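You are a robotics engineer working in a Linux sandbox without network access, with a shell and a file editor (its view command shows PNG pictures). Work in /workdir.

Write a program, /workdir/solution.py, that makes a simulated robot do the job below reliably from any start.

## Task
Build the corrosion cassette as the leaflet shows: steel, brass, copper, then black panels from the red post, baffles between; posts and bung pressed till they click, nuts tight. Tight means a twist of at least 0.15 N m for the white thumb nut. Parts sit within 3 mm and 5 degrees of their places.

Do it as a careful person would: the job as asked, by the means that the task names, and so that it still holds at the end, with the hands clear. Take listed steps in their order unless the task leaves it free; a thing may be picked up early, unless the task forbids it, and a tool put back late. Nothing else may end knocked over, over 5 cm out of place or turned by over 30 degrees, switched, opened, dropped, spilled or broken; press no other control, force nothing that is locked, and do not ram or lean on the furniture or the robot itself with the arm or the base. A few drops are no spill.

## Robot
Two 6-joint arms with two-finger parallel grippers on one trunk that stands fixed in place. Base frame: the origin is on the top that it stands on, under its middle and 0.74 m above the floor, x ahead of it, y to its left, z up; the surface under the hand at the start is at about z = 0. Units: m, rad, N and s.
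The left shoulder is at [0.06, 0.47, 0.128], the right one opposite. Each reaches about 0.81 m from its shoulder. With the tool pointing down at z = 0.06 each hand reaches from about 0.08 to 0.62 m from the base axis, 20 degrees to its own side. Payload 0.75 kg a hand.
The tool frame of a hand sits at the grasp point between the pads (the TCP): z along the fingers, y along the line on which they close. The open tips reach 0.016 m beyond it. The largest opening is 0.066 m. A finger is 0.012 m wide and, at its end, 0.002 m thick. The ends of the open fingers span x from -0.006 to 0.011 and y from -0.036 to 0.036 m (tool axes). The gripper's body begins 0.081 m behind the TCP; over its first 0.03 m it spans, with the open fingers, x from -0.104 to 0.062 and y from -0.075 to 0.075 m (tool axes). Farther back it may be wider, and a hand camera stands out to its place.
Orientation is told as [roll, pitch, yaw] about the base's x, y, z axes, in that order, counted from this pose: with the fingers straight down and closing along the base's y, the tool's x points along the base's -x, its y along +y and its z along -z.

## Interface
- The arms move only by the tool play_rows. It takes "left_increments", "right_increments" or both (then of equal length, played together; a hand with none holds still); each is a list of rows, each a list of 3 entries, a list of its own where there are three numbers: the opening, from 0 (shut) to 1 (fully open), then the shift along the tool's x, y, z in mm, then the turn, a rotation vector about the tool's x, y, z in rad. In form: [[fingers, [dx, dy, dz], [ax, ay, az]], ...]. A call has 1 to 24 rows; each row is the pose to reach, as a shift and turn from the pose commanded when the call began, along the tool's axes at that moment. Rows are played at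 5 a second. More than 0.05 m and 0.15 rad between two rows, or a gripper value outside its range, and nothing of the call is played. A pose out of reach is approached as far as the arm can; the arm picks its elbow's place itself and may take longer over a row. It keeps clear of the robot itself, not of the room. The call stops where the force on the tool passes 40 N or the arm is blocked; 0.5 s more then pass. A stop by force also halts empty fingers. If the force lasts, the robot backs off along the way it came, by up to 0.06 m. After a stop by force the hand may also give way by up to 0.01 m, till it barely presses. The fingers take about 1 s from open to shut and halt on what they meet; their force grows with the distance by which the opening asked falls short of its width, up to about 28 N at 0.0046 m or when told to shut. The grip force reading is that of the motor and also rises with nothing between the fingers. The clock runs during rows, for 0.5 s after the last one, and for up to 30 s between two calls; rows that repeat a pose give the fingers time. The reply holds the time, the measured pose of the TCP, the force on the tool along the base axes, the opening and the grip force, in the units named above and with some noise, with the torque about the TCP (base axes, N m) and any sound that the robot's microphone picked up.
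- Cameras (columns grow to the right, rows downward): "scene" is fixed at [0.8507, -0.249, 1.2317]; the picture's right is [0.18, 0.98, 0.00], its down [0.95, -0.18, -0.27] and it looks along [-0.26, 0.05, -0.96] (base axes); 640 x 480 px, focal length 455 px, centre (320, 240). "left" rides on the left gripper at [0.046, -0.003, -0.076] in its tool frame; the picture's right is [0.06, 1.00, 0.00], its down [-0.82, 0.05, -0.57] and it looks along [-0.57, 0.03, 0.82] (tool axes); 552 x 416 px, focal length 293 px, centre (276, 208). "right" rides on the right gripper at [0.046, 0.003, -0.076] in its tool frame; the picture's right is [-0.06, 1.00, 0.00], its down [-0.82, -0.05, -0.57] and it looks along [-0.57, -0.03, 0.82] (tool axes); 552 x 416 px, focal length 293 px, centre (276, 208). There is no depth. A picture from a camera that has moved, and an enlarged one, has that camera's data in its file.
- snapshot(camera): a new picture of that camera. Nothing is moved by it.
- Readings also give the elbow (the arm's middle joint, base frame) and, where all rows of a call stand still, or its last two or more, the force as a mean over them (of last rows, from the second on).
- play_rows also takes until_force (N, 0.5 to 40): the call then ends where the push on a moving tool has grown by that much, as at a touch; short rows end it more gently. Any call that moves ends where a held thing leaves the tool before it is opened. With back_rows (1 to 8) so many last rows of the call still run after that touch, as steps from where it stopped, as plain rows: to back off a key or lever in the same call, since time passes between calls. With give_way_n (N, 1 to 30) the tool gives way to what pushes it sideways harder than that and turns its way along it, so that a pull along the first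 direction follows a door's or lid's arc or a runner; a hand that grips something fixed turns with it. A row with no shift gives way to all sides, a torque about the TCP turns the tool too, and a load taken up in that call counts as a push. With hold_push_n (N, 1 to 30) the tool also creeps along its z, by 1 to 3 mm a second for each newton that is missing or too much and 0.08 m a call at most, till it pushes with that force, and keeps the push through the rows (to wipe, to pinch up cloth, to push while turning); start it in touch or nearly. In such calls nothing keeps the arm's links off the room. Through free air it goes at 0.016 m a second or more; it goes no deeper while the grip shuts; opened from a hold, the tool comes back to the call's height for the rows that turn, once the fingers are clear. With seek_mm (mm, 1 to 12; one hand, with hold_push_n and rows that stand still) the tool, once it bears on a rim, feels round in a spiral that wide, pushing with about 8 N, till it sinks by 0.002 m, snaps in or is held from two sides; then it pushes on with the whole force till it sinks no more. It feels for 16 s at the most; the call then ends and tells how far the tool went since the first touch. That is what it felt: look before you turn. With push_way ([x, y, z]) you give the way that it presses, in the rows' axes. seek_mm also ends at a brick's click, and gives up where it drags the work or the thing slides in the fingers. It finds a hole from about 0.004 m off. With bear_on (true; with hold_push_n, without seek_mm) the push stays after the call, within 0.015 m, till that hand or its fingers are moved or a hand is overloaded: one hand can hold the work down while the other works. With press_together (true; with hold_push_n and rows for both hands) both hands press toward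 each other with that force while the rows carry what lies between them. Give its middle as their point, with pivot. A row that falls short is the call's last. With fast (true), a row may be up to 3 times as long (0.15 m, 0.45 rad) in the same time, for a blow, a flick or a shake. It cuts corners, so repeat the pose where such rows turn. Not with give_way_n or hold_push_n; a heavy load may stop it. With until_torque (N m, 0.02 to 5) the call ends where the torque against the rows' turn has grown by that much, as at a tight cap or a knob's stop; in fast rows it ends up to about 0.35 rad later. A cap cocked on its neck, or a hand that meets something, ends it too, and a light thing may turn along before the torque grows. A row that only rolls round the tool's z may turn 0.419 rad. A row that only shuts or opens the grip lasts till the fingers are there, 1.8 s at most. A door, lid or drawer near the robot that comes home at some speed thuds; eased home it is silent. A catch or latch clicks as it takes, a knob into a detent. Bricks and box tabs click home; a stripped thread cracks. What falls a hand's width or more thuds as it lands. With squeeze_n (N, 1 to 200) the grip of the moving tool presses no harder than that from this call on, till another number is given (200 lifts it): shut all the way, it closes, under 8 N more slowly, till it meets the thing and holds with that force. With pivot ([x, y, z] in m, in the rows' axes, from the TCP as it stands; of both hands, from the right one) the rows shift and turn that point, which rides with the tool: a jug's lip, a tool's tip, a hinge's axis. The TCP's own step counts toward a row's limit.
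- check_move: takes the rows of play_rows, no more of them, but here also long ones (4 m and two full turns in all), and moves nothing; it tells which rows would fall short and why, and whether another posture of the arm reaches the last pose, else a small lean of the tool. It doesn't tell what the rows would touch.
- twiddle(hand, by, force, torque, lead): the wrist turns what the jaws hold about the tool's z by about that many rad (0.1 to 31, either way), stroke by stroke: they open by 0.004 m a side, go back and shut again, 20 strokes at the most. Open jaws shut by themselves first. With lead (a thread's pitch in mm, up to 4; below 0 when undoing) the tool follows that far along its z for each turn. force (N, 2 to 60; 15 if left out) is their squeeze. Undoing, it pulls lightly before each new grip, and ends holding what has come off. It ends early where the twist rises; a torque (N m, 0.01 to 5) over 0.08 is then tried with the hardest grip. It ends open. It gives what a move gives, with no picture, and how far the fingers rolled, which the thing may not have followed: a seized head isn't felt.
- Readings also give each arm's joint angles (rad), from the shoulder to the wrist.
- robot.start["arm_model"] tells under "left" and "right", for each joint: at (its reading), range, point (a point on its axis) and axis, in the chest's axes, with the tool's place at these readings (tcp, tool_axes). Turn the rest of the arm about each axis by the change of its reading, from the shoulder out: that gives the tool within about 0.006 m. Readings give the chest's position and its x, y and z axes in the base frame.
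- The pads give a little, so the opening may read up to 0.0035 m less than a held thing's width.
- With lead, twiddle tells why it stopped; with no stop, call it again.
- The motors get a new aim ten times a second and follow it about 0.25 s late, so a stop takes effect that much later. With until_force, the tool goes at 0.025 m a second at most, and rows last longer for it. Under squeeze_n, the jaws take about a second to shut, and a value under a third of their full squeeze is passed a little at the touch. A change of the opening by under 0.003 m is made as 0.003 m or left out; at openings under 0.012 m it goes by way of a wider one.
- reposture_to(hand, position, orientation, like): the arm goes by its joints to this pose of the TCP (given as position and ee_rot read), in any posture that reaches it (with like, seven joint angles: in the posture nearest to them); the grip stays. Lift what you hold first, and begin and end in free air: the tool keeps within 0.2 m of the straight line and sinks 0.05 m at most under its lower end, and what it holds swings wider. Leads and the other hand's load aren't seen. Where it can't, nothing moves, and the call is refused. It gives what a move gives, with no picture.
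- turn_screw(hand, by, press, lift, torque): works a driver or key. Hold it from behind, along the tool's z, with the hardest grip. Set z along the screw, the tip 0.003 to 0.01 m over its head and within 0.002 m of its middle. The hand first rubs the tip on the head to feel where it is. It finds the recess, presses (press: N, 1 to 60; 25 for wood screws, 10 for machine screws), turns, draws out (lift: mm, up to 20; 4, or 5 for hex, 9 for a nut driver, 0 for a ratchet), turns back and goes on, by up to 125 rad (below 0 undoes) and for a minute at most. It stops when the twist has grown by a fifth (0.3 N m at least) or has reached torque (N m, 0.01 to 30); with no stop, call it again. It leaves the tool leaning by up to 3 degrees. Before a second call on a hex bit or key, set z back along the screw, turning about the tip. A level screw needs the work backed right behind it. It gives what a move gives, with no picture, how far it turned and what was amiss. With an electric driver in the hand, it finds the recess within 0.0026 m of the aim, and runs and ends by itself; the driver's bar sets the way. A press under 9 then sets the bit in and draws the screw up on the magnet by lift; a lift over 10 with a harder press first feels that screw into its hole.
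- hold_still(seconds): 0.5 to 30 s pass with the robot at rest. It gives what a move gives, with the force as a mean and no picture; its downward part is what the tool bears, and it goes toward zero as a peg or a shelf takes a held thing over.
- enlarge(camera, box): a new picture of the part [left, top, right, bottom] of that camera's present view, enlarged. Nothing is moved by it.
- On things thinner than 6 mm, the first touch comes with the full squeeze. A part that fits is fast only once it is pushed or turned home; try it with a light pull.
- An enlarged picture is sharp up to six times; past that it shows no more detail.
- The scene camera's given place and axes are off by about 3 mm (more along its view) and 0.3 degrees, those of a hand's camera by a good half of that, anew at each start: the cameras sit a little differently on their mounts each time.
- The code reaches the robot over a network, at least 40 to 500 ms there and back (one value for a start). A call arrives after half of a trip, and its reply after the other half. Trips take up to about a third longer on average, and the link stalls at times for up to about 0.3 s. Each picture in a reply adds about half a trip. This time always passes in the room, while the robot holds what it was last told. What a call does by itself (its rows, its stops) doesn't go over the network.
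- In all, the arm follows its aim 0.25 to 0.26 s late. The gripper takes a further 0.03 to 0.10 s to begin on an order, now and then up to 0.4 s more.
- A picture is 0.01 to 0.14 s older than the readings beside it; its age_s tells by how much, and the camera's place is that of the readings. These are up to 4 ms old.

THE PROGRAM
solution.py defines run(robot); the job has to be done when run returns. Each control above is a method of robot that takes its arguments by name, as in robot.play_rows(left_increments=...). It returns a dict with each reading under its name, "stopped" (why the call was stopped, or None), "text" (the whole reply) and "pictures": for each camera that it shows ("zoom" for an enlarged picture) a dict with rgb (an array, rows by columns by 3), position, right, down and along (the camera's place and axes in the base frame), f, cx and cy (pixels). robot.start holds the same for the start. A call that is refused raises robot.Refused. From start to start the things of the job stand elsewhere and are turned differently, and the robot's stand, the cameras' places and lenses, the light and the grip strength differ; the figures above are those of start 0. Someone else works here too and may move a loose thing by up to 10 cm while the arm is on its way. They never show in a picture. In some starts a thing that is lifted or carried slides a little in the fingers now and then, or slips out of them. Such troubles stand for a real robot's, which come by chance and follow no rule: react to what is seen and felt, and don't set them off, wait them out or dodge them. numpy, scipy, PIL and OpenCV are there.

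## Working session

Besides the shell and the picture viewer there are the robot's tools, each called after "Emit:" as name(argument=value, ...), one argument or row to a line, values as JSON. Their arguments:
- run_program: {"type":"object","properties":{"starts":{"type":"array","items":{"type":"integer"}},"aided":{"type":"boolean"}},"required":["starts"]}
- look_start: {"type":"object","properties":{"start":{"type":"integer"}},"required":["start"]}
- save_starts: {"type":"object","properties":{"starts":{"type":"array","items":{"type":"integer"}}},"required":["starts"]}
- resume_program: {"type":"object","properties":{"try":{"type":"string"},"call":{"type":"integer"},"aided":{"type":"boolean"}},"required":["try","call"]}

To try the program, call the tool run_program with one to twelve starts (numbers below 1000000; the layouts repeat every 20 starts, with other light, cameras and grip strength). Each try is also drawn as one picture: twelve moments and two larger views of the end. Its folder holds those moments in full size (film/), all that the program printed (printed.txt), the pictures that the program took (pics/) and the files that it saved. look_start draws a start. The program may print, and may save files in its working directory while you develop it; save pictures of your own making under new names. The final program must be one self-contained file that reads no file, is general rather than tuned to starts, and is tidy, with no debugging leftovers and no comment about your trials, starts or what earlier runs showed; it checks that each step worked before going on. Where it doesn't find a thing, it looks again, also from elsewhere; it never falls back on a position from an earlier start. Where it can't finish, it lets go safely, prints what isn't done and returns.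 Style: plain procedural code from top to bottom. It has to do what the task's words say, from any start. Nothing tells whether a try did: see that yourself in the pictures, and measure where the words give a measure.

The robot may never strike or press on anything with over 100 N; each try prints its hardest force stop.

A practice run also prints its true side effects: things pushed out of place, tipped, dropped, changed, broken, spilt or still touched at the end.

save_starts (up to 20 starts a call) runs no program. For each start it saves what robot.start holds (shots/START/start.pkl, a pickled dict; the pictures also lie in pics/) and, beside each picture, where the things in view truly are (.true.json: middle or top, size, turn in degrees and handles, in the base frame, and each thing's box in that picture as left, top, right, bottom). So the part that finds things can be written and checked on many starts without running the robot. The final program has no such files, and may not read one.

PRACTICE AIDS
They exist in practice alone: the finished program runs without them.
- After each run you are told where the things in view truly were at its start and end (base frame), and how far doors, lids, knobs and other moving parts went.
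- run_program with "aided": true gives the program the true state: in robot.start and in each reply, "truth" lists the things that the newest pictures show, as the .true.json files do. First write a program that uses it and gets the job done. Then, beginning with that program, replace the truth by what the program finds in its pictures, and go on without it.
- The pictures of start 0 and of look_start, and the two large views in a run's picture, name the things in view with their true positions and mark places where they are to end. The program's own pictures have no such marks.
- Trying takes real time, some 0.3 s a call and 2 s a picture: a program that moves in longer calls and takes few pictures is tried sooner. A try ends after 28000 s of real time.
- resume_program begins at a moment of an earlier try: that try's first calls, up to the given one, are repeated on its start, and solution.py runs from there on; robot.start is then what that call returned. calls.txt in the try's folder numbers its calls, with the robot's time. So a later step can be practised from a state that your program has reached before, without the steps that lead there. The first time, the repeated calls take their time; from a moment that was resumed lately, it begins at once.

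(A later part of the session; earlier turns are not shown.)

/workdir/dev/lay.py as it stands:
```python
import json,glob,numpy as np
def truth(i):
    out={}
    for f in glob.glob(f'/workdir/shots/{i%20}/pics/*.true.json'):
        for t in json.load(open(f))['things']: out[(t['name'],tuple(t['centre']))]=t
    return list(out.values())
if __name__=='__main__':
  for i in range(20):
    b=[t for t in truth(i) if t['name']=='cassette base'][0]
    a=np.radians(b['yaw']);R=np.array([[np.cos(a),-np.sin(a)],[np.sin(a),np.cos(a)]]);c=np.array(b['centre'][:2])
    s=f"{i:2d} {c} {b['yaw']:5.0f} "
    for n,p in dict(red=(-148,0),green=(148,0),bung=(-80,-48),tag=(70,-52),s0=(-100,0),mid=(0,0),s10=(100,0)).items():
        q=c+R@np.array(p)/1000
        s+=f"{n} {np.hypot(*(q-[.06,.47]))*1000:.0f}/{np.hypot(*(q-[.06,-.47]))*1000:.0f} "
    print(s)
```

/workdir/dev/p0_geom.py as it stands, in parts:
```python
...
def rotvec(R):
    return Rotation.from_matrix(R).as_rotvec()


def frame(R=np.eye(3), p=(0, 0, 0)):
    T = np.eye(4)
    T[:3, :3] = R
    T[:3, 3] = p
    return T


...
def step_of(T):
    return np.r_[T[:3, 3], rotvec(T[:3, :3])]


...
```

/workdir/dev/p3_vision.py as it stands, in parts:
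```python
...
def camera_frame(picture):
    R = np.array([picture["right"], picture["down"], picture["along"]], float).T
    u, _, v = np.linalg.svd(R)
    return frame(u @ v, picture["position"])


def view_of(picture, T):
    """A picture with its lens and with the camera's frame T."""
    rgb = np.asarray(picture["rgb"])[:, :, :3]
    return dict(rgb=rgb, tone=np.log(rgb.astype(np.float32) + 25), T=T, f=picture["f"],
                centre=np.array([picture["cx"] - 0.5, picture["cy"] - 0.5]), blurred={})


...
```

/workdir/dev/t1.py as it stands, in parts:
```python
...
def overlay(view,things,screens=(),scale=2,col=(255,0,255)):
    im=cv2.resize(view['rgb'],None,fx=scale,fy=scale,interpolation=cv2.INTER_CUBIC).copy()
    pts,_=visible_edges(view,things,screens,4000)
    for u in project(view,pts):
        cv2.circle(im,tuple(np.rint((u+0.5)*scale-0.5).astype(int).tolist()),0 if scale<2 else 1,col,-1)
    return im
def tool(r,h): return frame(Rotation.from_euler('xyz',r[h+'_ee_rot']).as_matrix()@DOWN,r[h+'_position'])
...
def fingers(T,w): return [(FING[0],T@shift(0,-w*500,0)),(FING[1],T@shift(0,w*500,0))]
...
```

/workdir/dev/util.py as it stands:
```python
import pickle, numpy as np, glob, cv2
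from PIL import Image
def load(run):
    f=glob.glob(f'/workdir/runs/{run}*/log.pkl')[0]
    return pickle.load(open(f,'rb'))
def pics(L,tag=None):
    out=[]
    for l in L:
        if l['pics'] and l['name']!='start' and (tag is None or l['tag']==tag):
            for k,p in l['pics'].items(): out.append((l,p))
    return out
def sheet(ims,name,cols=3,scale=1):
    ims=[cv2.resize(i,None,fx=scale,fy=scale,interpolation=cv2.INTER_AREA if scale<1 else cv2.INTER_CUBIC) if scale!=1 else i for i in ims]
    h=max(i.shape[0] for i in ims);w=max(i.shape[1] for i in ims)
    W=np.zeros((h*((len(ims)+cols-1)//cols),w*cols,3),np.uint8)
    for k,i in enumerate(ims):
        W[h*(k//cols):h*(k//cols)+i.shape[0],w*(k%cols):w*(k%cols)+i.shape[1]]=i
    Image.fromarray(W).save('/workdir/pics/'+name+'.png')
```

View /workdir/start0/pics/000_scene.png

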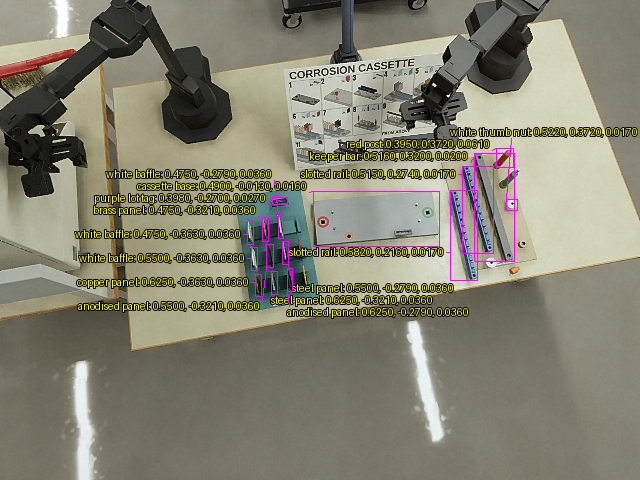

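View /workdir/pics/leaf.png

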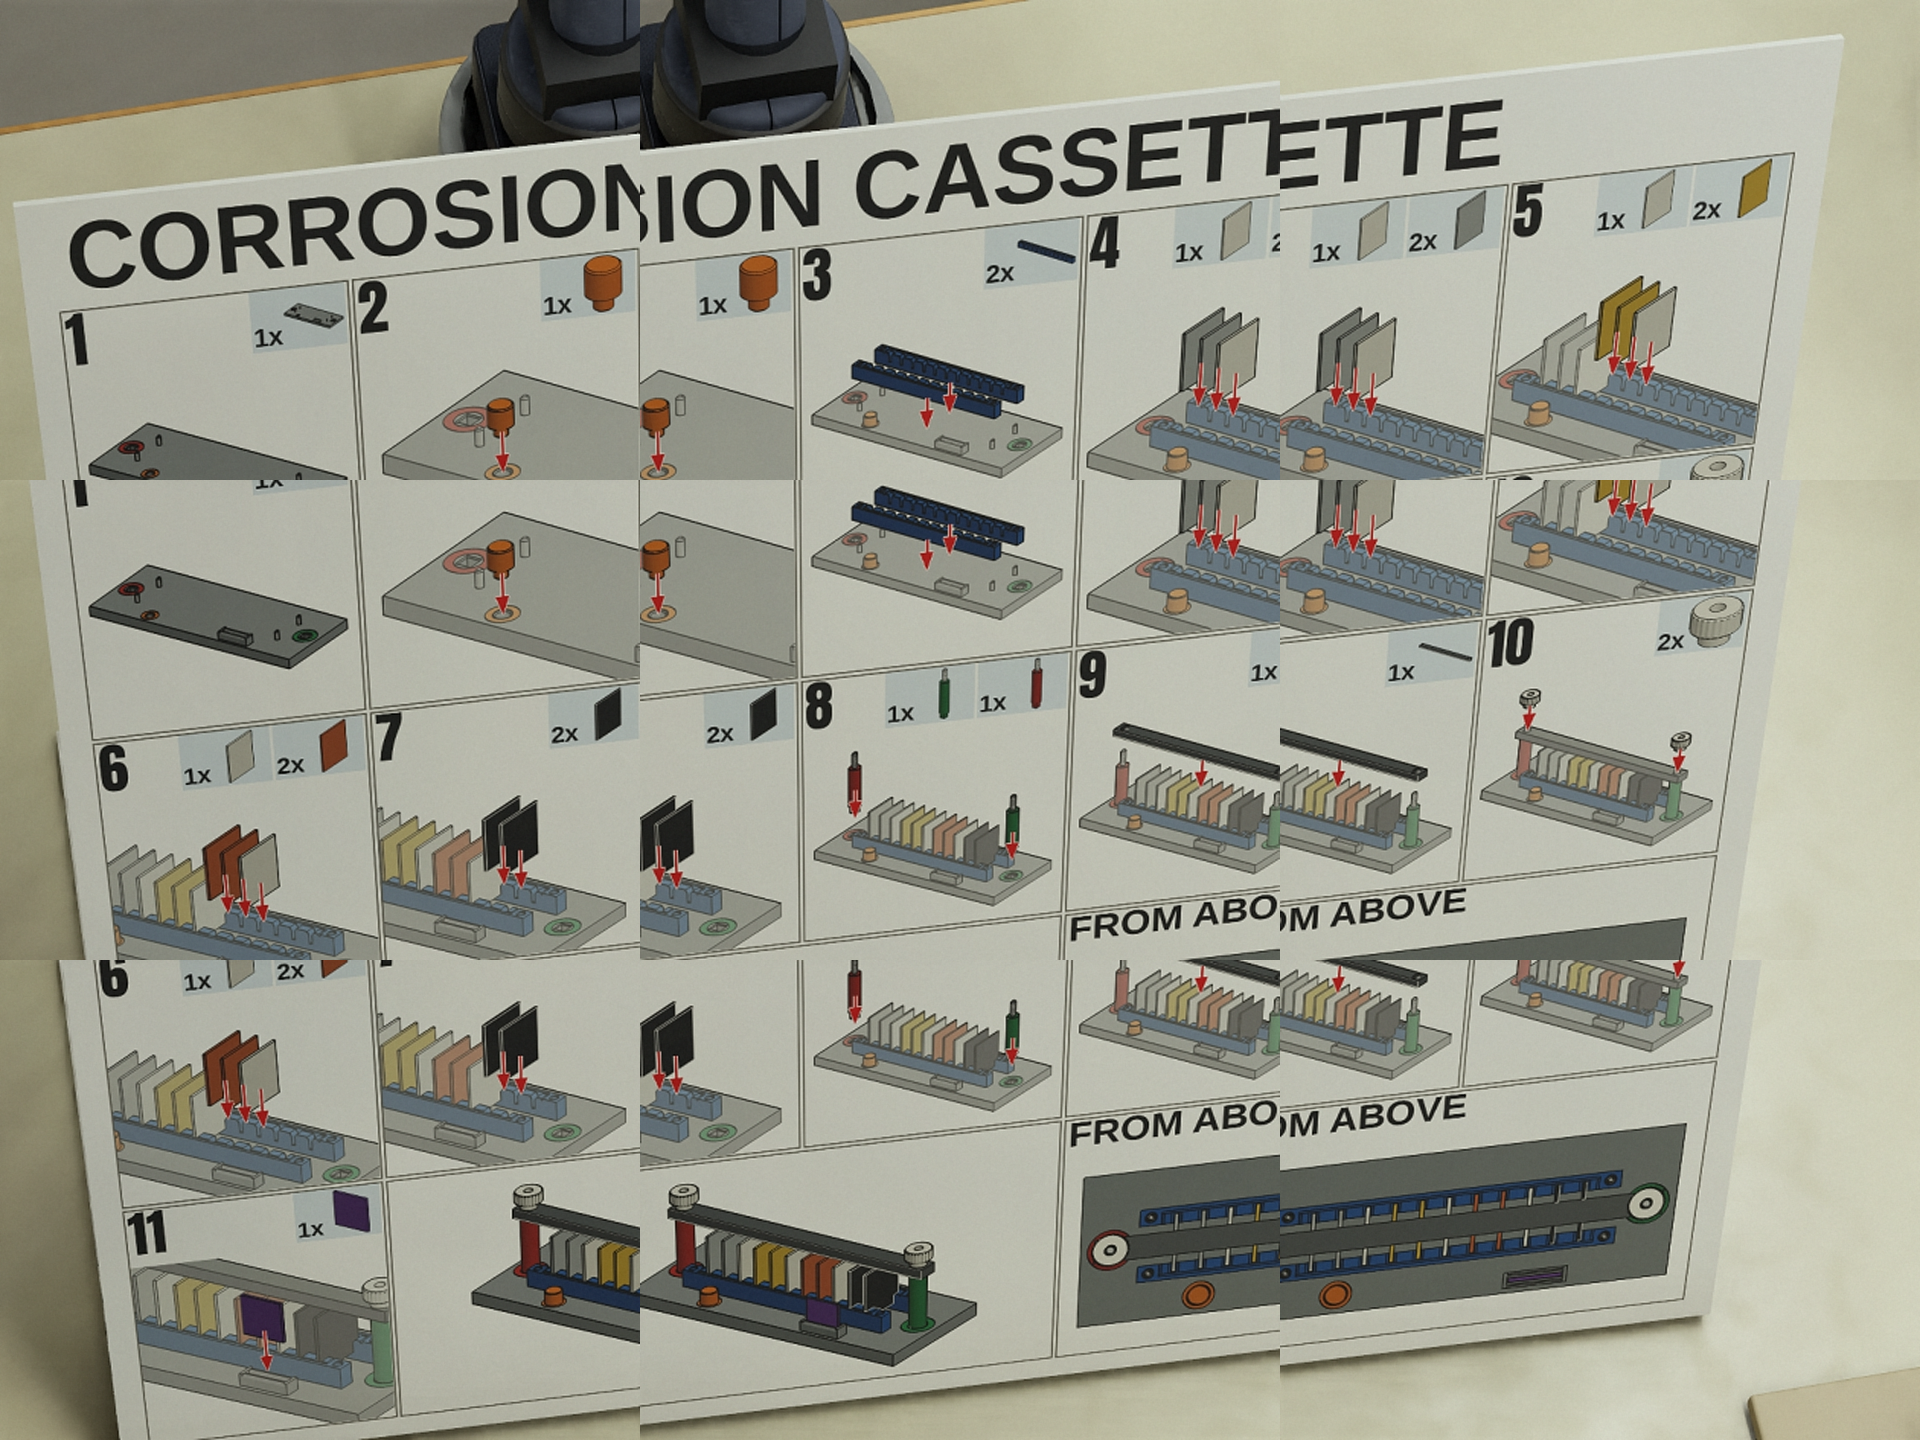

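View /workdir/pics/all.png

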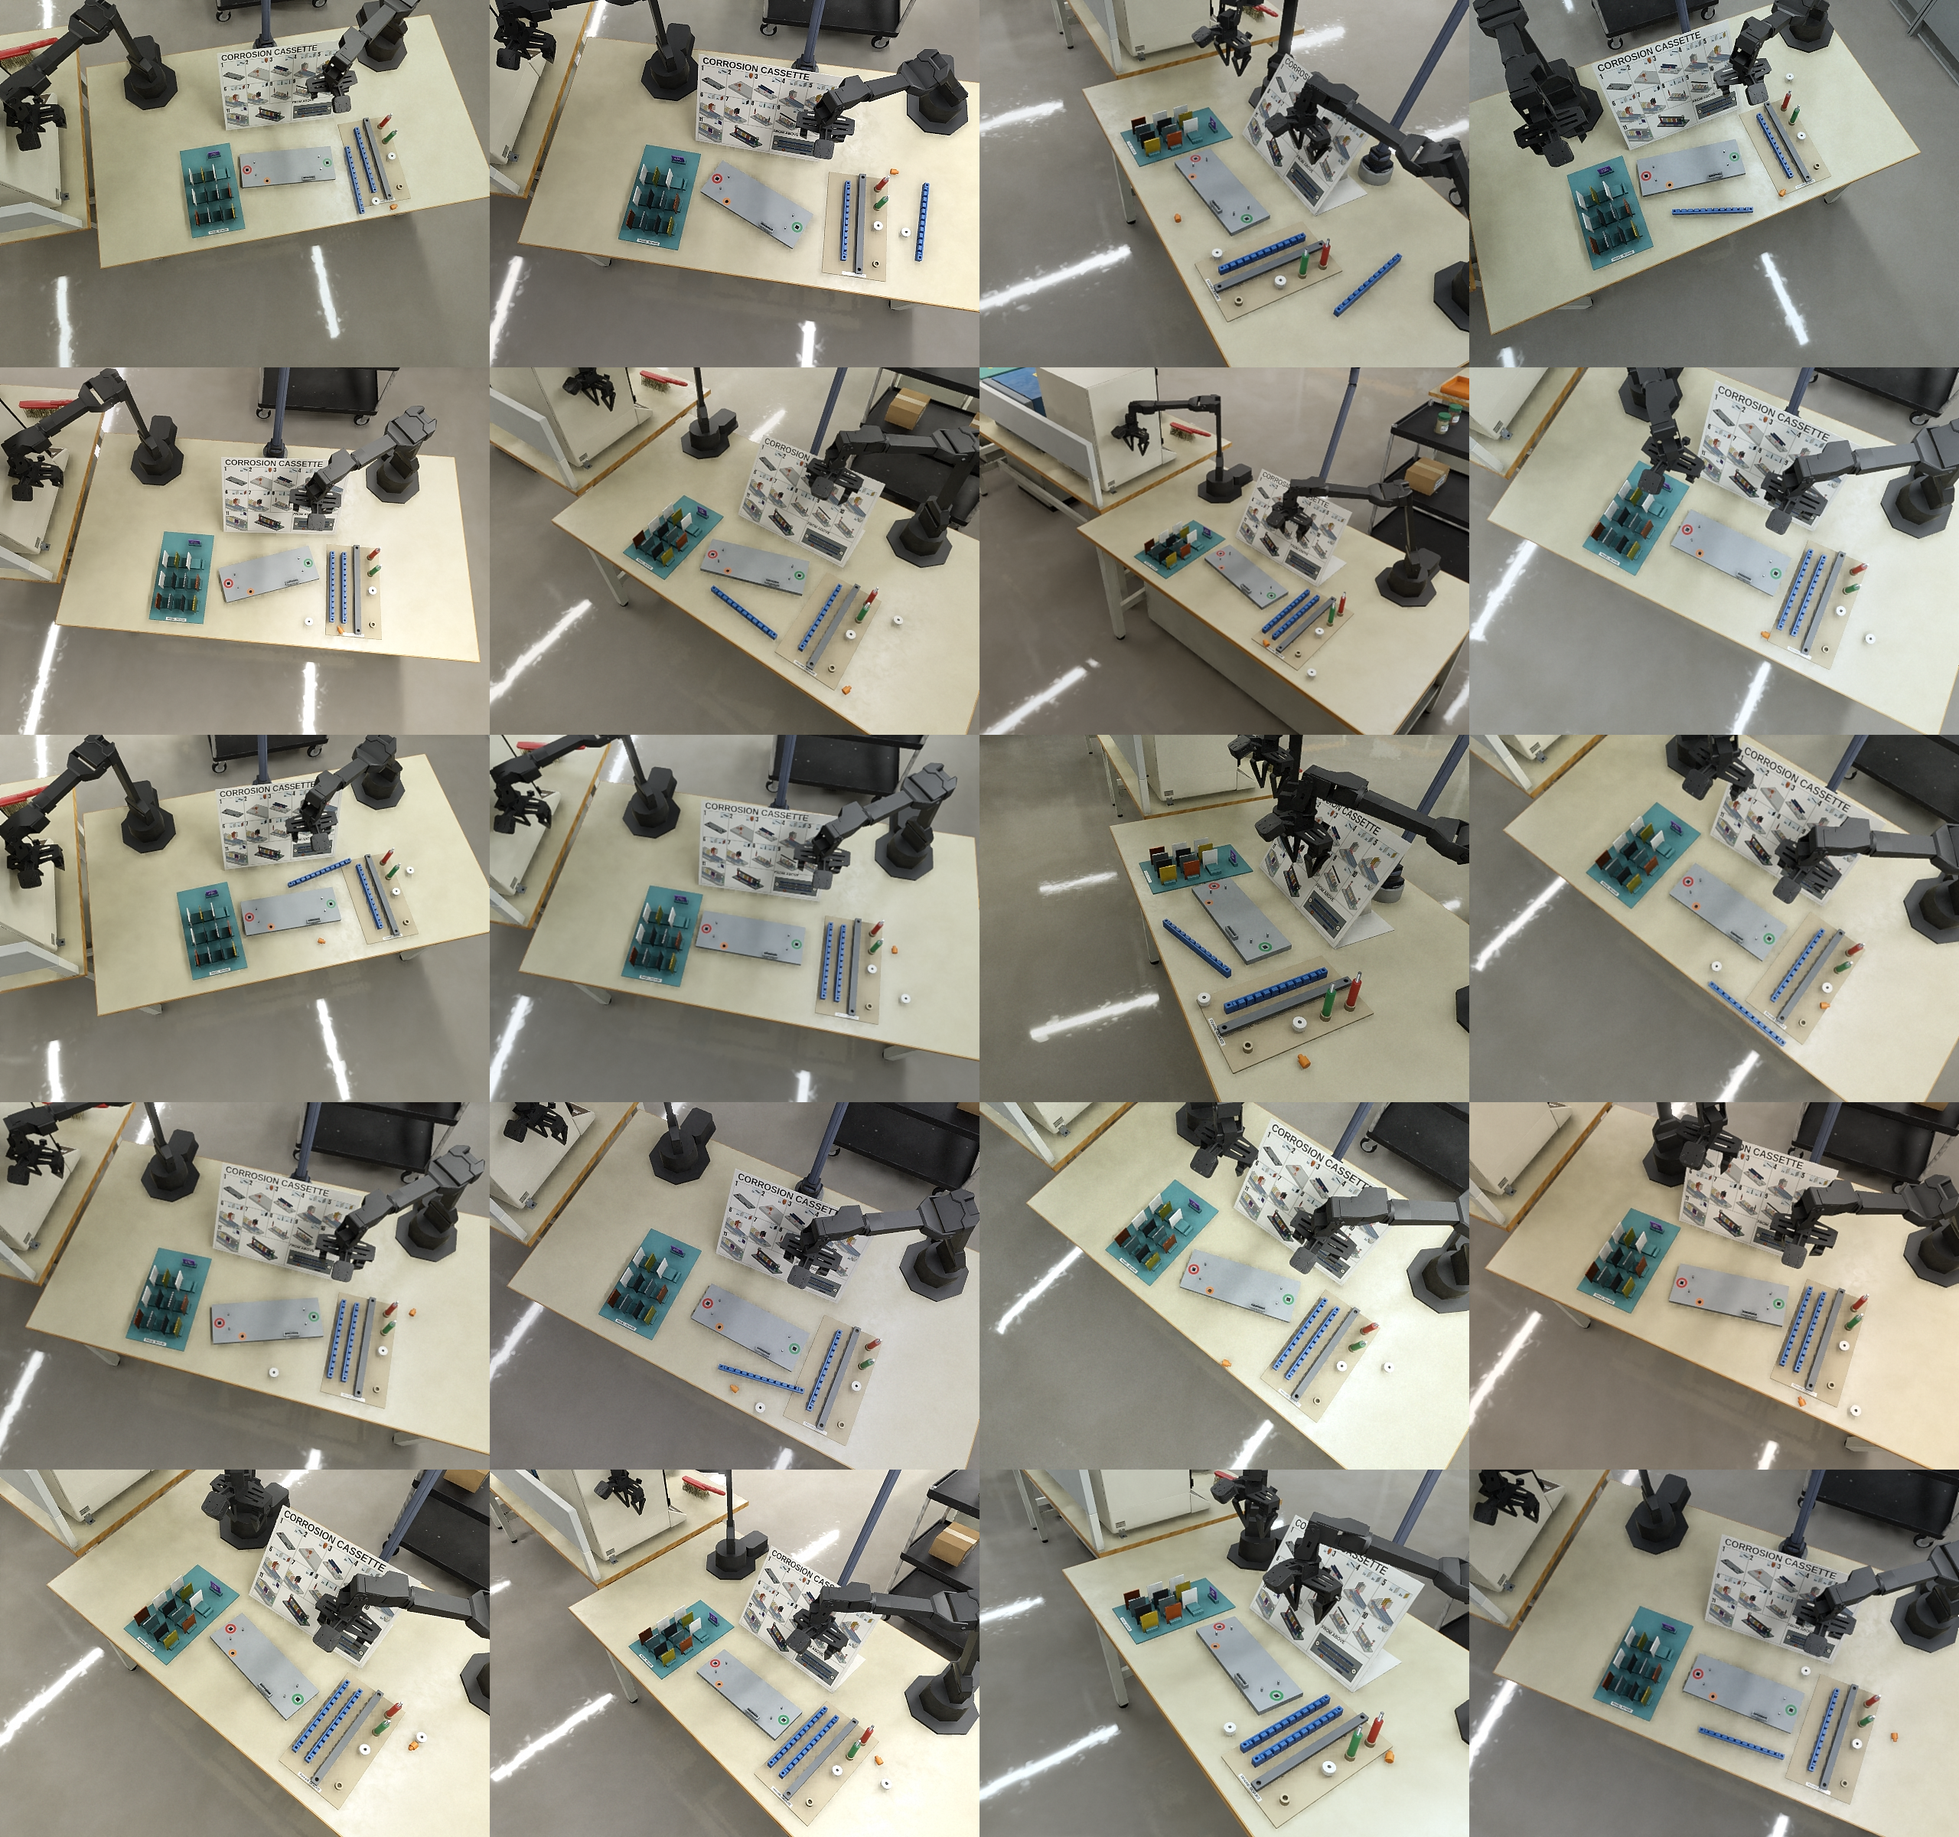

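```bash
cd /workdir/dev; python3 lay.py; cat ../shots/3/pics/000_scene.true.json | head -c 3000; python3 -c "
import pickle
s=pickle.load(open('/workdir/shots/3/start.pkl','rb'))
for k,v in s.items():
    if k!='pictures': print(k,v)
"
```

```text
 0 [ 0.49  -0.013]    85 red 756/519 green 556/749 bung 737/601 tag 642/715 s0 719/552 mid 647/627 s10 583/709 
 1 [ 0.499 -0.107]    65 red 805/441 green 669/706 bung 806/524 tag 743/655 s0 777/481 mid 725/570 s10 684/661 
 2 [ 0.457 -0.149]    94 red 868/443 green 610/608 bung 829/513 tag 703/594 s0 825/461 mid 735/511 s10 649/574 
 3 [ 0.429 -0.165]    80 red 853/378 green 629/599 bung 827/458 tag 719/566 s0 813/408 mid 734/479 s10 661/559 
 4 [0.488 0.007]   110 red 769/586 green 497/722 bung 723/652 tag 591/721 s0 724/600 mid 631/641 s10 540/694 
 5 [0.474 0.06 ]   109 red 718/605 green 455/763 bung 676/676 tag 548/755 s0 674/624 mid 583/673 s10 495/732 
 6 [0.423 0.001]    81 red 703/470 green 503/728 bung 683/553 tag 589/681 s0 666/509 mid 593/595 s10 530/684 
 7 [0.448 0.012]    88 red 717/508 green 501/743 bung 692/590 tag 590/706 s0 678/542 mid 600/619 s10 531/701 
 8 [ 0.511 -0.017]    88 red 776/540 green 568/754 bung 755/620 tag 656/726 s0 738/570 mid 664/639 s10 597/716 
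 9 [ 0.483 -0.016]    90 red 762/522 green 541/736 bung 736/601 tag 631/707 s0 723/552 mid 644/621 s10 573/697 
10 [ 0.448 -0.058]    94 red 784/478 green 536/675 bung 749/555 tag 629/652 s0 742/503 mid 655/566 s10 573/638 
11 [ 0.456 -0.031]    91 red 762/494 green 529/707 bung 731/573 tag 620/678 s0 721/523 mid 639/591 s10 562/668 
12 [0.515 0.011]   109 red 782/608 green 517/742 bung 739/674 tag 611/742 s0 738/622 mid 646/662 s10 558/714 
13 [0.499 0.026]    89 red 735/558 green 532/781 bung 715/639 tag 619/749 s0 698/590 mid 624/662 s10 559/741 
14 [0.461 0.006]   110 red 753/563 green 478/708 bung 705/631 tag 571/703 s0 708/579 mid 613/622 s10 521/678 
15 [ 0.453 -0.082]   101 red 815/486 green 546/646 bung 770/556 tag 640/635 s0 770/504 mid 678/552 s10 588/613 
16 [ 0.447 -0.091]    80 red 794/430 green 585/668 bung 773/512 tag 674/629 s0 756/464 mid 682/542 s10 614/626 
17 [0.461 0.02 ]    91 red 721/529 green 500/752 bung 695/610 tag 590/720 s0 682/561 mid 603/633 s10 531/712 
18 [ 0.421 -0.041]    85 red 745/448 green 522/687 bung 718/530 tag 612/648 s0 705/482 mid 626/561 s10 553/645 
19 [0.499 0.02 ]    90 red 742/556 green 533/774 bung 720/637 tag 621/745 s0 704/587 mid 629/658 s10 561/735 
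{"time_s": 0.0, "things": [{"name": "cassette base", "centre": [0.429, -0.165, 0.016], "size": [0.34, 0.128, 0.032], "yaw": 80.0, "tilt": 0, "foot_top_z": [0.0, 0.032], "box": [219, 182, 361, 258]}, {"name": "slotted rail", "centre": [0.595, -0.157, 0.011], "size": [0.254, 0.014, 0.022], "yaw": -111.0, "tilt": 0, "foot_top_z": [0.0, 0.022], "box": [265, 270, 371, 281]}, {"name": "slotted rail", "centre": [0.466, 0.123, 0.017], "size": [0.254, 0.014, 0.022], "yaw": 179.0, "tilt": 0, "foot_top_z": [0.006, 0.028], "box": [375, 147, 424, 234]}, {"name": "steel panel", "centre": [0.489, -0.438, 0.036], "size": [0.003, 0.05, 0.06], "yaw": 89.0, "tilt": 0, "foot_top_z": [0.006, 0.066], "box": [183, 265, 197, 291]}, {"name": "steel panel", "centre": [0.564, -0.481, 0.036], "size": [0.003, 0.05, 0.06], "yaw": 89.0, "tilt": 0, "foot_top_z": [0.006, 0.066], "box": [174, 302, 189, 327]}, {"name": "white baffle", "centre": [0.413, -0.52, 0.036], "size": [0.003, 0.05, 0.06], "yaw": 89.0, "tilt": 0, "foot_top_z": [0.006, 0.066], "box": [139, 249, 155, 276]}, {"name": "brass panel", "centre": [0.565, -0.397, 0.036], "size": [0.003, 0.05, 0.06], "yaw": 89.0, "tilt": 0, "foot_top_z": [0.006, 0.066], "box": [211, 288, 224, 313]}, {"name": "brass panel", "centre": [0.414, -0.478, 0.036], "size": [0.003, 0.05, 0.06], "yaw": 89.0, "tilt": 0, "foot_top_z": [0.006, 0.066], "box": [157, 243, 172, 269]}, {"name": "white baffle", "centre": [0.488, -0.522, 0.036], "size": [0.003, 0.05, 0.06], "yaw": 89.0, "tilt": 0, "foot_top_z": [0.006, 0.066], "box": [148, 278, 163, 304]}, {"name": "copper panel", "centre": [0.563, -0.523, 0.036], "size": [0.003, 0.05, 0.06], "yaw": 89.0, "tilt": 0, "foot_top_z": [0.006, 0.066], "box": [156, 309, 172, 334]}, {"name": "copper panel", "centre": [0.49, -0.396, 0.036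], "size": [0.003, 0.05, 0.06], "yaw": 89.0, "tilt": 0, "foot_top_z": [0.006, 0.066], "box": [201, 258, 214, 284]}, {"name": "white baffle", "centre": [0.414, -0.436, 0.036], "size": [0.003, 0.05, 0.06], "yaw": 89.0, "tilt": 0, "foot_top_z": [0.006, 0.066], "box": [174, 237, 188, 263]}, {"name": "anodised panel", "centre": [0.564, -0.439, 0.036], "size": [0.003, 0.05, 0.06], "yaw": 89.0, "tilt": 0, "foot_top_z": [0.006, 0.066], "box": [193, 295, 207, 320]}, {"name": "anodised panel", "centre": [0.489, -0.48, 0.036], "size": [0.003, 0.05, 0.06], "yaw": 89.0, "tilt": 0, "foot_top_z": [0.006, 0.066], "box": [166, 272, 180, 297]}, {"name": "keeper bar", "centre": [0.467, 0.169, 0.02], "size": [0.32, 0.02, 0.012], "yaw": 179.0, "tilt": 0, "foot_top_z": [0.014, 0.026], "box": [385, 132, 448, 239]}, {"name": "purple lot tag", "centre": [0.338, -0.426, 0.027], "size": [0.04, 0.003, 0.042], "yaw": 89.0, "tilt": 0, "foot_top_z": [0.006, 0.048], "box": [167, 216, 187, 228]}]}stopped None
text time_s: 0.0
left_position: [0.3512, 0.0256, 0.2154]
left_ee_rot: [0.007, 0.005, -0.007]
left_wrist_force: [-0.5, 0.6, -0.6]
left_wrist_torque: [-0.12, -0.04, 0.0]
left_width: 0.066
left_grasp_force: 0.0
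left_joint angles: [0.99, 0.852, 0.0, 0.253, 0.002, 2.046, 0.984]
left_elbow: [0.206, 0.2478, 0.2809]
right_position: [0.3725, -0.4511, 0.2913]
right_ee_rot: [-0.002, 0.014, 0.0]
right_wrist_force: [-0.4, 0.2, -0.4]
right_wrist_torque: [0.0, -0.03, 0.03]
right_width: 0.066
right_grasp_force: 0.1
right_joint angles: [0.061, -0.126, 0.0, 1.503, 0.0, 1.778, 0.059]
right_elbow: [0.081, -0.4687, 0.433]
chest position: [-0.0001, 0.0002, 0.1281]
chest axes: [[1.0, -0.0004, 0.0], [0.0004, 1.0, 0.0], [0.0, 0.0, 1.0]]
time_s 0.0
left_position [0.3512, 0.0256, 0.2154]
left_ee_rot [0.007, 0.005, -0.007]
left_wrist_force [-0.5, 0.6, -0.6]
left_wrist_torque [-0.12, -0.04, 0.0]
left_width 0.066
left_grasp_force 0.0
left_joint angles [0.99, 0.852, 0.0, 0.253, 0.002, 2.046, 0.984]
left_elbow [0.206, 0.2478, 0.2809]
right_position [0.3725, -0.4511, 0.2913]
right_ee_rot [-0.002, 0.014, 0.0]
right_wrist_force [-0.4, 0.2, -0.4]
right_wrist_torque [0.0, -0.03, 0.03]
right_width 0.066
right_grasp_force 0.1
right_joint angles [0.061, -0.126, 0.0, 1.503, 0.0, 1.778, 0.059]
right_elbow [0.081, -0.4687, 0.433]
chest position [-0.0001, 0.0002, 0.1281]
chest axes [[1.0, -0.0004, 0.0], [0.0004, 1.0, 0.0], [0.0, 0.0, 1.0]]
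arm_model {'left': {'at': [0.98978, 0.85224, 0.0, 0.25307, 0.00209, 2.04553, 0.98419], 'range': [[-3.05433, 3.05433], [-1.81514, 1.22173], [0.0, 0.0], [0.03491, 3.10669], [-3.05433, 3.05433], [-1.8326, 2.19911], [-3.05433, 3.05433]], 'point': [[0.06, 0.47, -0.048], [0.06, 0.47, 0.0], [0.06, 0.47, 0.0], [0.2055, 0.2484, 0.1527], [0.3035, 0.099, 0.2424], [0.3526, 0.0243, 0.2873], [0.3519, 0.025, 0.1826]], 'axis': [[0.0, 0.0, -1.0], [0.836, 0.5488, 0.0], [0.0, 0.0, 0.0], [0.836, 0.5488, 0.0], [-0.4904, 0.747, -0.4488], [0.8364, 0.548, -0.0018], [0.0066, -0.0067, 1.0]], 'slides': [False, False, False, False, False, False, False], 'tcp': [0.3513, 0.0257, 0.0876], 'tool_axes': [[-1.0, 0.0058, 0.0058], [0.0058, 1.0, 0.0067], [-0.0058, 0.0067, -1.0]]}, 'right': {'at': [0.06074, -0.12566, 0.0, 1.50273, -0.00017, 1.77849, 0.05917], 'range': [[-3.05433, 3.05433], [-1.81514, 1.22173], [0.0, 0.0], [0.03491, 3.10669], [-3.05433, 3.05433], [-1.8326, 2.19911], [-3.05433, 3.05433]], 'point': [[0.06, -0.47, -0.048], [0.06, -0.47, 0.0], [0.06, -0.47, 0.0], [0.0814, -0.4687, 0.3051], [0.2773, -0.4568, 0.3436], [0.3753, -0.4508, 0.3629], [0.3738, -0.451, 0.2582]], 'axis': [[0.0, 0.0, 1.0], [-0.0606, 0.9982, 0.0], [0.0, 0.0, 0.0], [-0.0606, 0.9982, 0.0], [0.9795, 0.0595, 0.1926], [-0.0606, 0.9982, -0.0002], [-0.0139, -0.001, -0.9999]], 'slides': [False, False, False, False, False, False, False], 'tcp': [0.3726, -0.451, 0.1632], 'tool_axes': [[-0.9999, -0.0006, 0.0131], [-0.0006, 1.0, -0.001], [-0.0131, -0.001, -0.9999]]}}
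```

```bash
cd /workdir/dev
python3 - <<'EOF'
exec(open('t1.py').read())
import pickle
def fk(sh,q,L):
    h,a,b,r1,p,r2=q
    Rh=rot(Z*h);F=Rh@rot(Y*(a+b));R=F@rot(Z*r1)@rot(Y*p)@rot(Z*r2)
    return frame(R,sh+L[0]*(Rh@rot(Y*a))[:,2]+L[1]*F[:,2]+L[2]*R[:,2])
for run in('006_start9','006_start12'):
  L=load(run)
  for h,s in(('left',-1),('right',1)):
    D=[(np.array(l['r'][h+'_joint angles']),tool(l['r'],h)) for l in L if h+'_position' in l['r']]
    def res(x):
        return np.concatenate([step_of(inv(T)@fk(x[:3],[s*q[0],q[1]+x[3],q[3]-x[3],s*q[4],q[5],s*q[6]],x[4:7]))*[1,1,1,.3,.3,.3] for q,T in D])
    r=least_squares(res,[.06,-.47*s,.128,.197,.3059,.3,.2])
    print(h,len(D),np.round(r.x,5),np.round(r.fun.reshape(-1,6).std(0)*1000,2),np.round(r.fun.reshape(-1,6).mean(0)*1000,2))
for i in range(20):
    s=pickle.load(open(f'/workdir/shots/{i}/start.pkl','rb'))
    o=''
    for h in('left','right'):
        p=s['pictures'][h];M=inv(tool(s,h))@camera_frame(p)
        o+=f"{np.round(M[:3,3]*1000,1)} {np.round(np.degrees(rotvec(M[:3,:3])),1)} f{p['f']:.0f} "
    print(i,s['arm_model']['left']['point'][1],s['arm_model']['right']['point'][1],o,np.round(s['pictures']['scene']['position'],2),round(s['pictures']['scene']['f']))
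print(s['pictures']['left'].keys())
L=load('005_start9')
for l in L:
    if l['name']=='enlarge': p=l['pics']['zoom'];print(l['args'],p['rgb'].shape,p['f'],p['cx'],p['cy'],l['r'].keys());break
for l in L:
    if l['name']=='play_rows': print(l['r'],l['pics'].keys() if l['pics'] else None);break
EOF
```

```text
left 119 [0.06019 0.4699  0.12797 0.19593 0.30557 0.30004 0.19953] [0.26 0.19 0.3  0.27 0.34 0.28] [ 0.02 -0.01 -0.   -0.14  0.27  0.15]
right 119 [ 0.05986 -0.47008  0.12735  0.19358  0.30652  0.30045  0.19999] [0.19 0.24 0.24 0.29 0.32 0.3 ] [ 0.    0.02 -0.    0.26  0.09 -0.29]
left 119 [0.06017 0.46994 0.12775 0.19676 0.30613 0.29949 0.19971] [0.25 0.22 0.28 0.23 0.26 0.27] [ 0.03 -0.01 -0.   -0.02  0.29  0.3 ]
right 119 [ 0.0601  -0.46986  0.12823  0.19774  0.30557  0.29968  0.19941] [0.21 0.19 0.22 0.25 0.21 0.23] [ 0.01  0.   -0.   -0.01  0.19 -0.29]
0 [0.06, 0.47, 0.0] [0.06, -0.47, 0.0] [ 45.8  -4.  -76. ] [-28.1 -26.5  83.6] f293 [ 46.6   2.7 -76.4] [-26.8 -28.6  90.3] f293  [ 0.85 -0.25  1.23] 455
1 [0.06, 0.47, 0.0] [0.06, -0.47, 0.0] [ 45.1  -3.8 -76.1] [-28.1 -26.4  83.6] f293 [ 46.4   2.8 -76.9] [-26.9 -28.4  90.2] f293  [ 0.92 -0.11  1.26] 543
2 [0.06, 0.47, 0.0] [0.06, -0.47, 0.0] [ 46.5  -4.6 -75.8] [-28.  -26.5  83.6] f293 [ 46.6   2.6 -76.5] [-26.8 -28.6  90.1] f293  [0.93 0.81 1.06] 659
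3 [0.06, 0.47, 0.0] [0.06, -0.47, 0.0] [ 46.1  -1.6 -76.2] [-28.  -26.5  83.5] f293 [ 46.7   2.7 -76.5] [-27.  -28.6  90.1] f293  [ 0.85 -0.27  1.02] 437
4 [0.06, 0.47, 0.0] [0.06, -0.47, 0.0] [ 45.1  -3.2 -76.1] [-28.  -26.4  83.7] f293 [ 45.6   2.7 -76.5] [-26.8 -28.5  90.3] f293  [ 0.83 -0.04  1.23] 462
5 [0.06, 0.47, 0.0] [0.06, -0.47, 0.0] [ 45.3  -3.2 -75.8] [-28.  -26.4  83.7] f293 [ 46.2   2.8 -76.4] [-26.8 -28.6  90.2] f293  [1.06 0.39 1.04] 487
6 [0.06, 0.47, 0.0] [0.06, -0.47, 0.0] [ 47.3  -1.9 -76. ] [-28.  -26.5  83.7] f293 [ 46.7   3.  -76.2] [-26.8 -28.7  90.3] f293  [1.5 0.9 1.3] 659
7 [0.06, 0.47, 0.0] [0.06, -0.47, 0.0] [ 46.1  -4.3 -76.1] [-28.2 -26.4  83.6] f293 [ 46.7   2.3 -76.7] [-27.  -28.5  90.2] f293  [0.71 0.08 1.06] 472
8 [0.06, 0.47, 0.0] [0.06, -0.47, 0.0] [ 46.6  -3.9 -75.9] [-28.  -26.5  83.5] f293 [ 46.4   2.6 -76.6] [-26.8 -28.6  90.2] f293  [ 0.93 -0.27  1.21] 471
9 [0.06, 0.47, 0.0] [0.06, -0.47, 0.0] [ 46.3  -1.6 -76. ] [-28.3 -26.5  83.7] f293 [ 46.1   3.3 -76.4] [-27.  -28.6  90.2] f293  [0.96 0.02 1.21] 520
10 [0.06, 0.47, 0.0] [0.06, -0.47, 0.0] [ 47.5  -3.  -76.2] [-28.2 -26.5  83.5] f293 [ 46.6   2.9 -76.5] [-26.9 -28.5  90.2] f293  [0.8  0.71 0.69] 516
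11 [0.06, 0.47, 0.0] [0.06, -0.47, 0.0] [ 46.7  -3.8 -75.9] [-28.1 -26.3  83.5] f293 [ 46.3   2.4 -76.3] [-27.  -28.5  90.2] f293  [0.77 0.15 1.03] 473
12 [0.06, 0.47, 0.0] [0.06, -0.47, 0.0] [ 45.1  -3.  -76. ] [-28.1 -26.5  83.6] f293 [ 46.1   2.5 -76.6] [-26.9 -28.6  90.1] f293  [0.94 0.06 1.22] 531
13 [0.06, 0.47, 0.0] [0.06, -0.47, 0.0] [ 45.4  -1.9 -76. ] [-28.  -26.5  83.5] f293 [ 46.2   3.2 -76.6] [-26.8 -28.5  90.2] f293  [0.8  0.12 1.21] 531
14 [0.06, 0.47, 0.0] [0.06, -0.47, 0.0] [ 45.5  -4.1 -75.8] [-28.1 -26.3  83.7] f293 [ 46.4   2.7 -76.8] [-26.9 -28.5  90.2] f293  [0.75 0.18 1.04] 469
15 [0.06, 0.47, 0.0] [0.06, -0.47, 0.0] [ 47.2  -3.3 -76.1] [-28.  -26.4  83.6] f293 [ 46.7   2.9 -76.4] [-26.8 -28.5  90.2] f293  [0.86 0.05 1.01] 473
16 [0.06, 0.47, 0.0] [0.06, -0.47, 0.0] [ 45.3  -1.9 -75.8] [-28.1 -26.6  83.6] f293 [ 46.4   3.  -76.5] [-26.9 -28.6  90.2] f293  [0.84 0.18 1.04] 506
17 [0.06, 0.47, 0.0] [0.06, -0.47, 0.0] [ 46.4  -1.9 -75.7] [-28.1 -26.4  83.7] f293 [ 46.8   3.  -76.6] [-26.8 -28.4  90.3] f293  [0.93 0.43 1.03] 492
18 [0.06, 0.47, 0.0] [0.06, -0.47, 0.0] [ 45.5  -2.7 -75.9] [-28.1 -26.4  83.6] f293 [ 46.    3.1 -76.5] [-27.  -28.5  90.1] f293  [0.91 0.59 0.78] 546
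19 [0.06, 0.47, 0.0] [0.06, -0.47, 0.0] [ 45.9  -4.  -75.9] [-28.  -26.3  83.7] f293 [ 46.2   2.3 -76.4] [-26.8 -28.4  90.3] f293  [0.83 0.07 1.26] 562
dict_keys(['position', 'right', 'down', 'along', 'f', 'cx', 'cy', 'age_s', 'rgb'])
{'camera': 'scene', 'box': [300, 170, 450, 280]} (480, 640, 3) 2217.3 85.3 304.0 dict_keys(['stopped', 'text', '4.27 times; it has an f, cx and cy of its own'])
{'stopped': None, 'text': "time_s: 1.0\nleft_position: [0.3263, 0.134, 0.2153]\nleft_ee_rot: [0.008, 0.009, -0.005]\nleft_wrist_force: [1.3, -1.6, -0.4]\nleft_mean force: [0.72, -1.06, 0.34]\nleft_wrist_torque: [-0.11, -0.06, -0.02]\nleft_width: 0.0659\nleft_grasp_force: 0.1\nleft_joint angles: [0.901, 0.248, 0.0, 1.288, 0.002, 1.62, 0.895]\nleft_elbow: [0.1409, 0.367, 0.4039]\nright_position: [0.3126, -0.7306, 0.2073]\nright_ee_rot: [0.019, 0.019, -0.005]\nright_wrist_force: [-0.4, 0.0, 0.1]\nright_mean force: [-0.4, 0.11, 0.6]\nright_wrist_torque: [0.21, 0.03, -0.01]\nright_width: 0.0659\nright_grasp_force: 0.1\nright_joint angles: [-0.799, 0.031, 0.0, 1.602, 0.0, 1.534, -0.796]\nright_elbow: [0.108, -0.5199, 0.4261]\nleft joints allow a turn about the tool's z of: [3.84, -2.094]\nchest position: [-0.0002, -0.0, 0.1281]\nchest axes: [[1.0, 0.0, 0.0], [0.0, 1.0, 0.0], [0.0, 0.0, 1.0]]", 'time_s': 1.0, 'left_position': [0.3263, 0.134, 0.2153], 'left_ee_rot': [0.008, 0.009, -0.005], 'left_wrist_force': [1.3, -1.6, -0.4], 'left_mean force': [0.72, -1.06, 0.34], 'left_wrist_torque': [-0.11, -0.06, -0.02], 'left_width': 0.0659, 'left_grasp_force': 0.1, 'left_joint angles': [0.901, 0.248, 0.0, 1.288, 0.002, 1.62, 0.895], 'left_elbow': [0.1409, 0.367, 0.4039], 'right_position': [0.3126, -0.7306, 0.2073], 'right_ee_rot': [0.019, 0.019, -0.005], 'right_wrist_force': [-0.4, 0.0, 0.1], 'right_mean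 force': [-0.4, 0.11, 0.6], 'right_wrist_torque': [0.21, 0.03, -0.01], 'right_width': 0.0659, 'right_grasp_force': 0.1, 'right_joint angles': [-0.799, 0.031, 0.0, 1.602, 0.0, 1.534, -0.796], 'right_elbow': [0.108, -0.5199, 0.4261], "left joints allow a turn about the tool's z of": [3.84, -2.094], 'chest position': [-0.0002, -0.0, 0.1281], 'chest axes': [[1.0, 0.0, 0.0], [0.0, 1.0, 0.0], [0.0, 0.0, 1.0]]} None
```

```bash
cd /workdir/dev; python3 - <<'EOF'
exec(open('t1.py').read())
import pickle
ims=[]
for i in range(6):
    s=pickle.load(open(f'/workdir/shots/{i}/start.pkl','rb'))
    p=s['pictures']['left'];v=view_of(p,camera_frame(p))
    T=tool(s,'left');F=fingers(T,s['left_width'])
    ims.append(overlay(v,F,scale=2)[250:832])
sheet(ims,'a',2)
EOF
```

```text
(no output)
```

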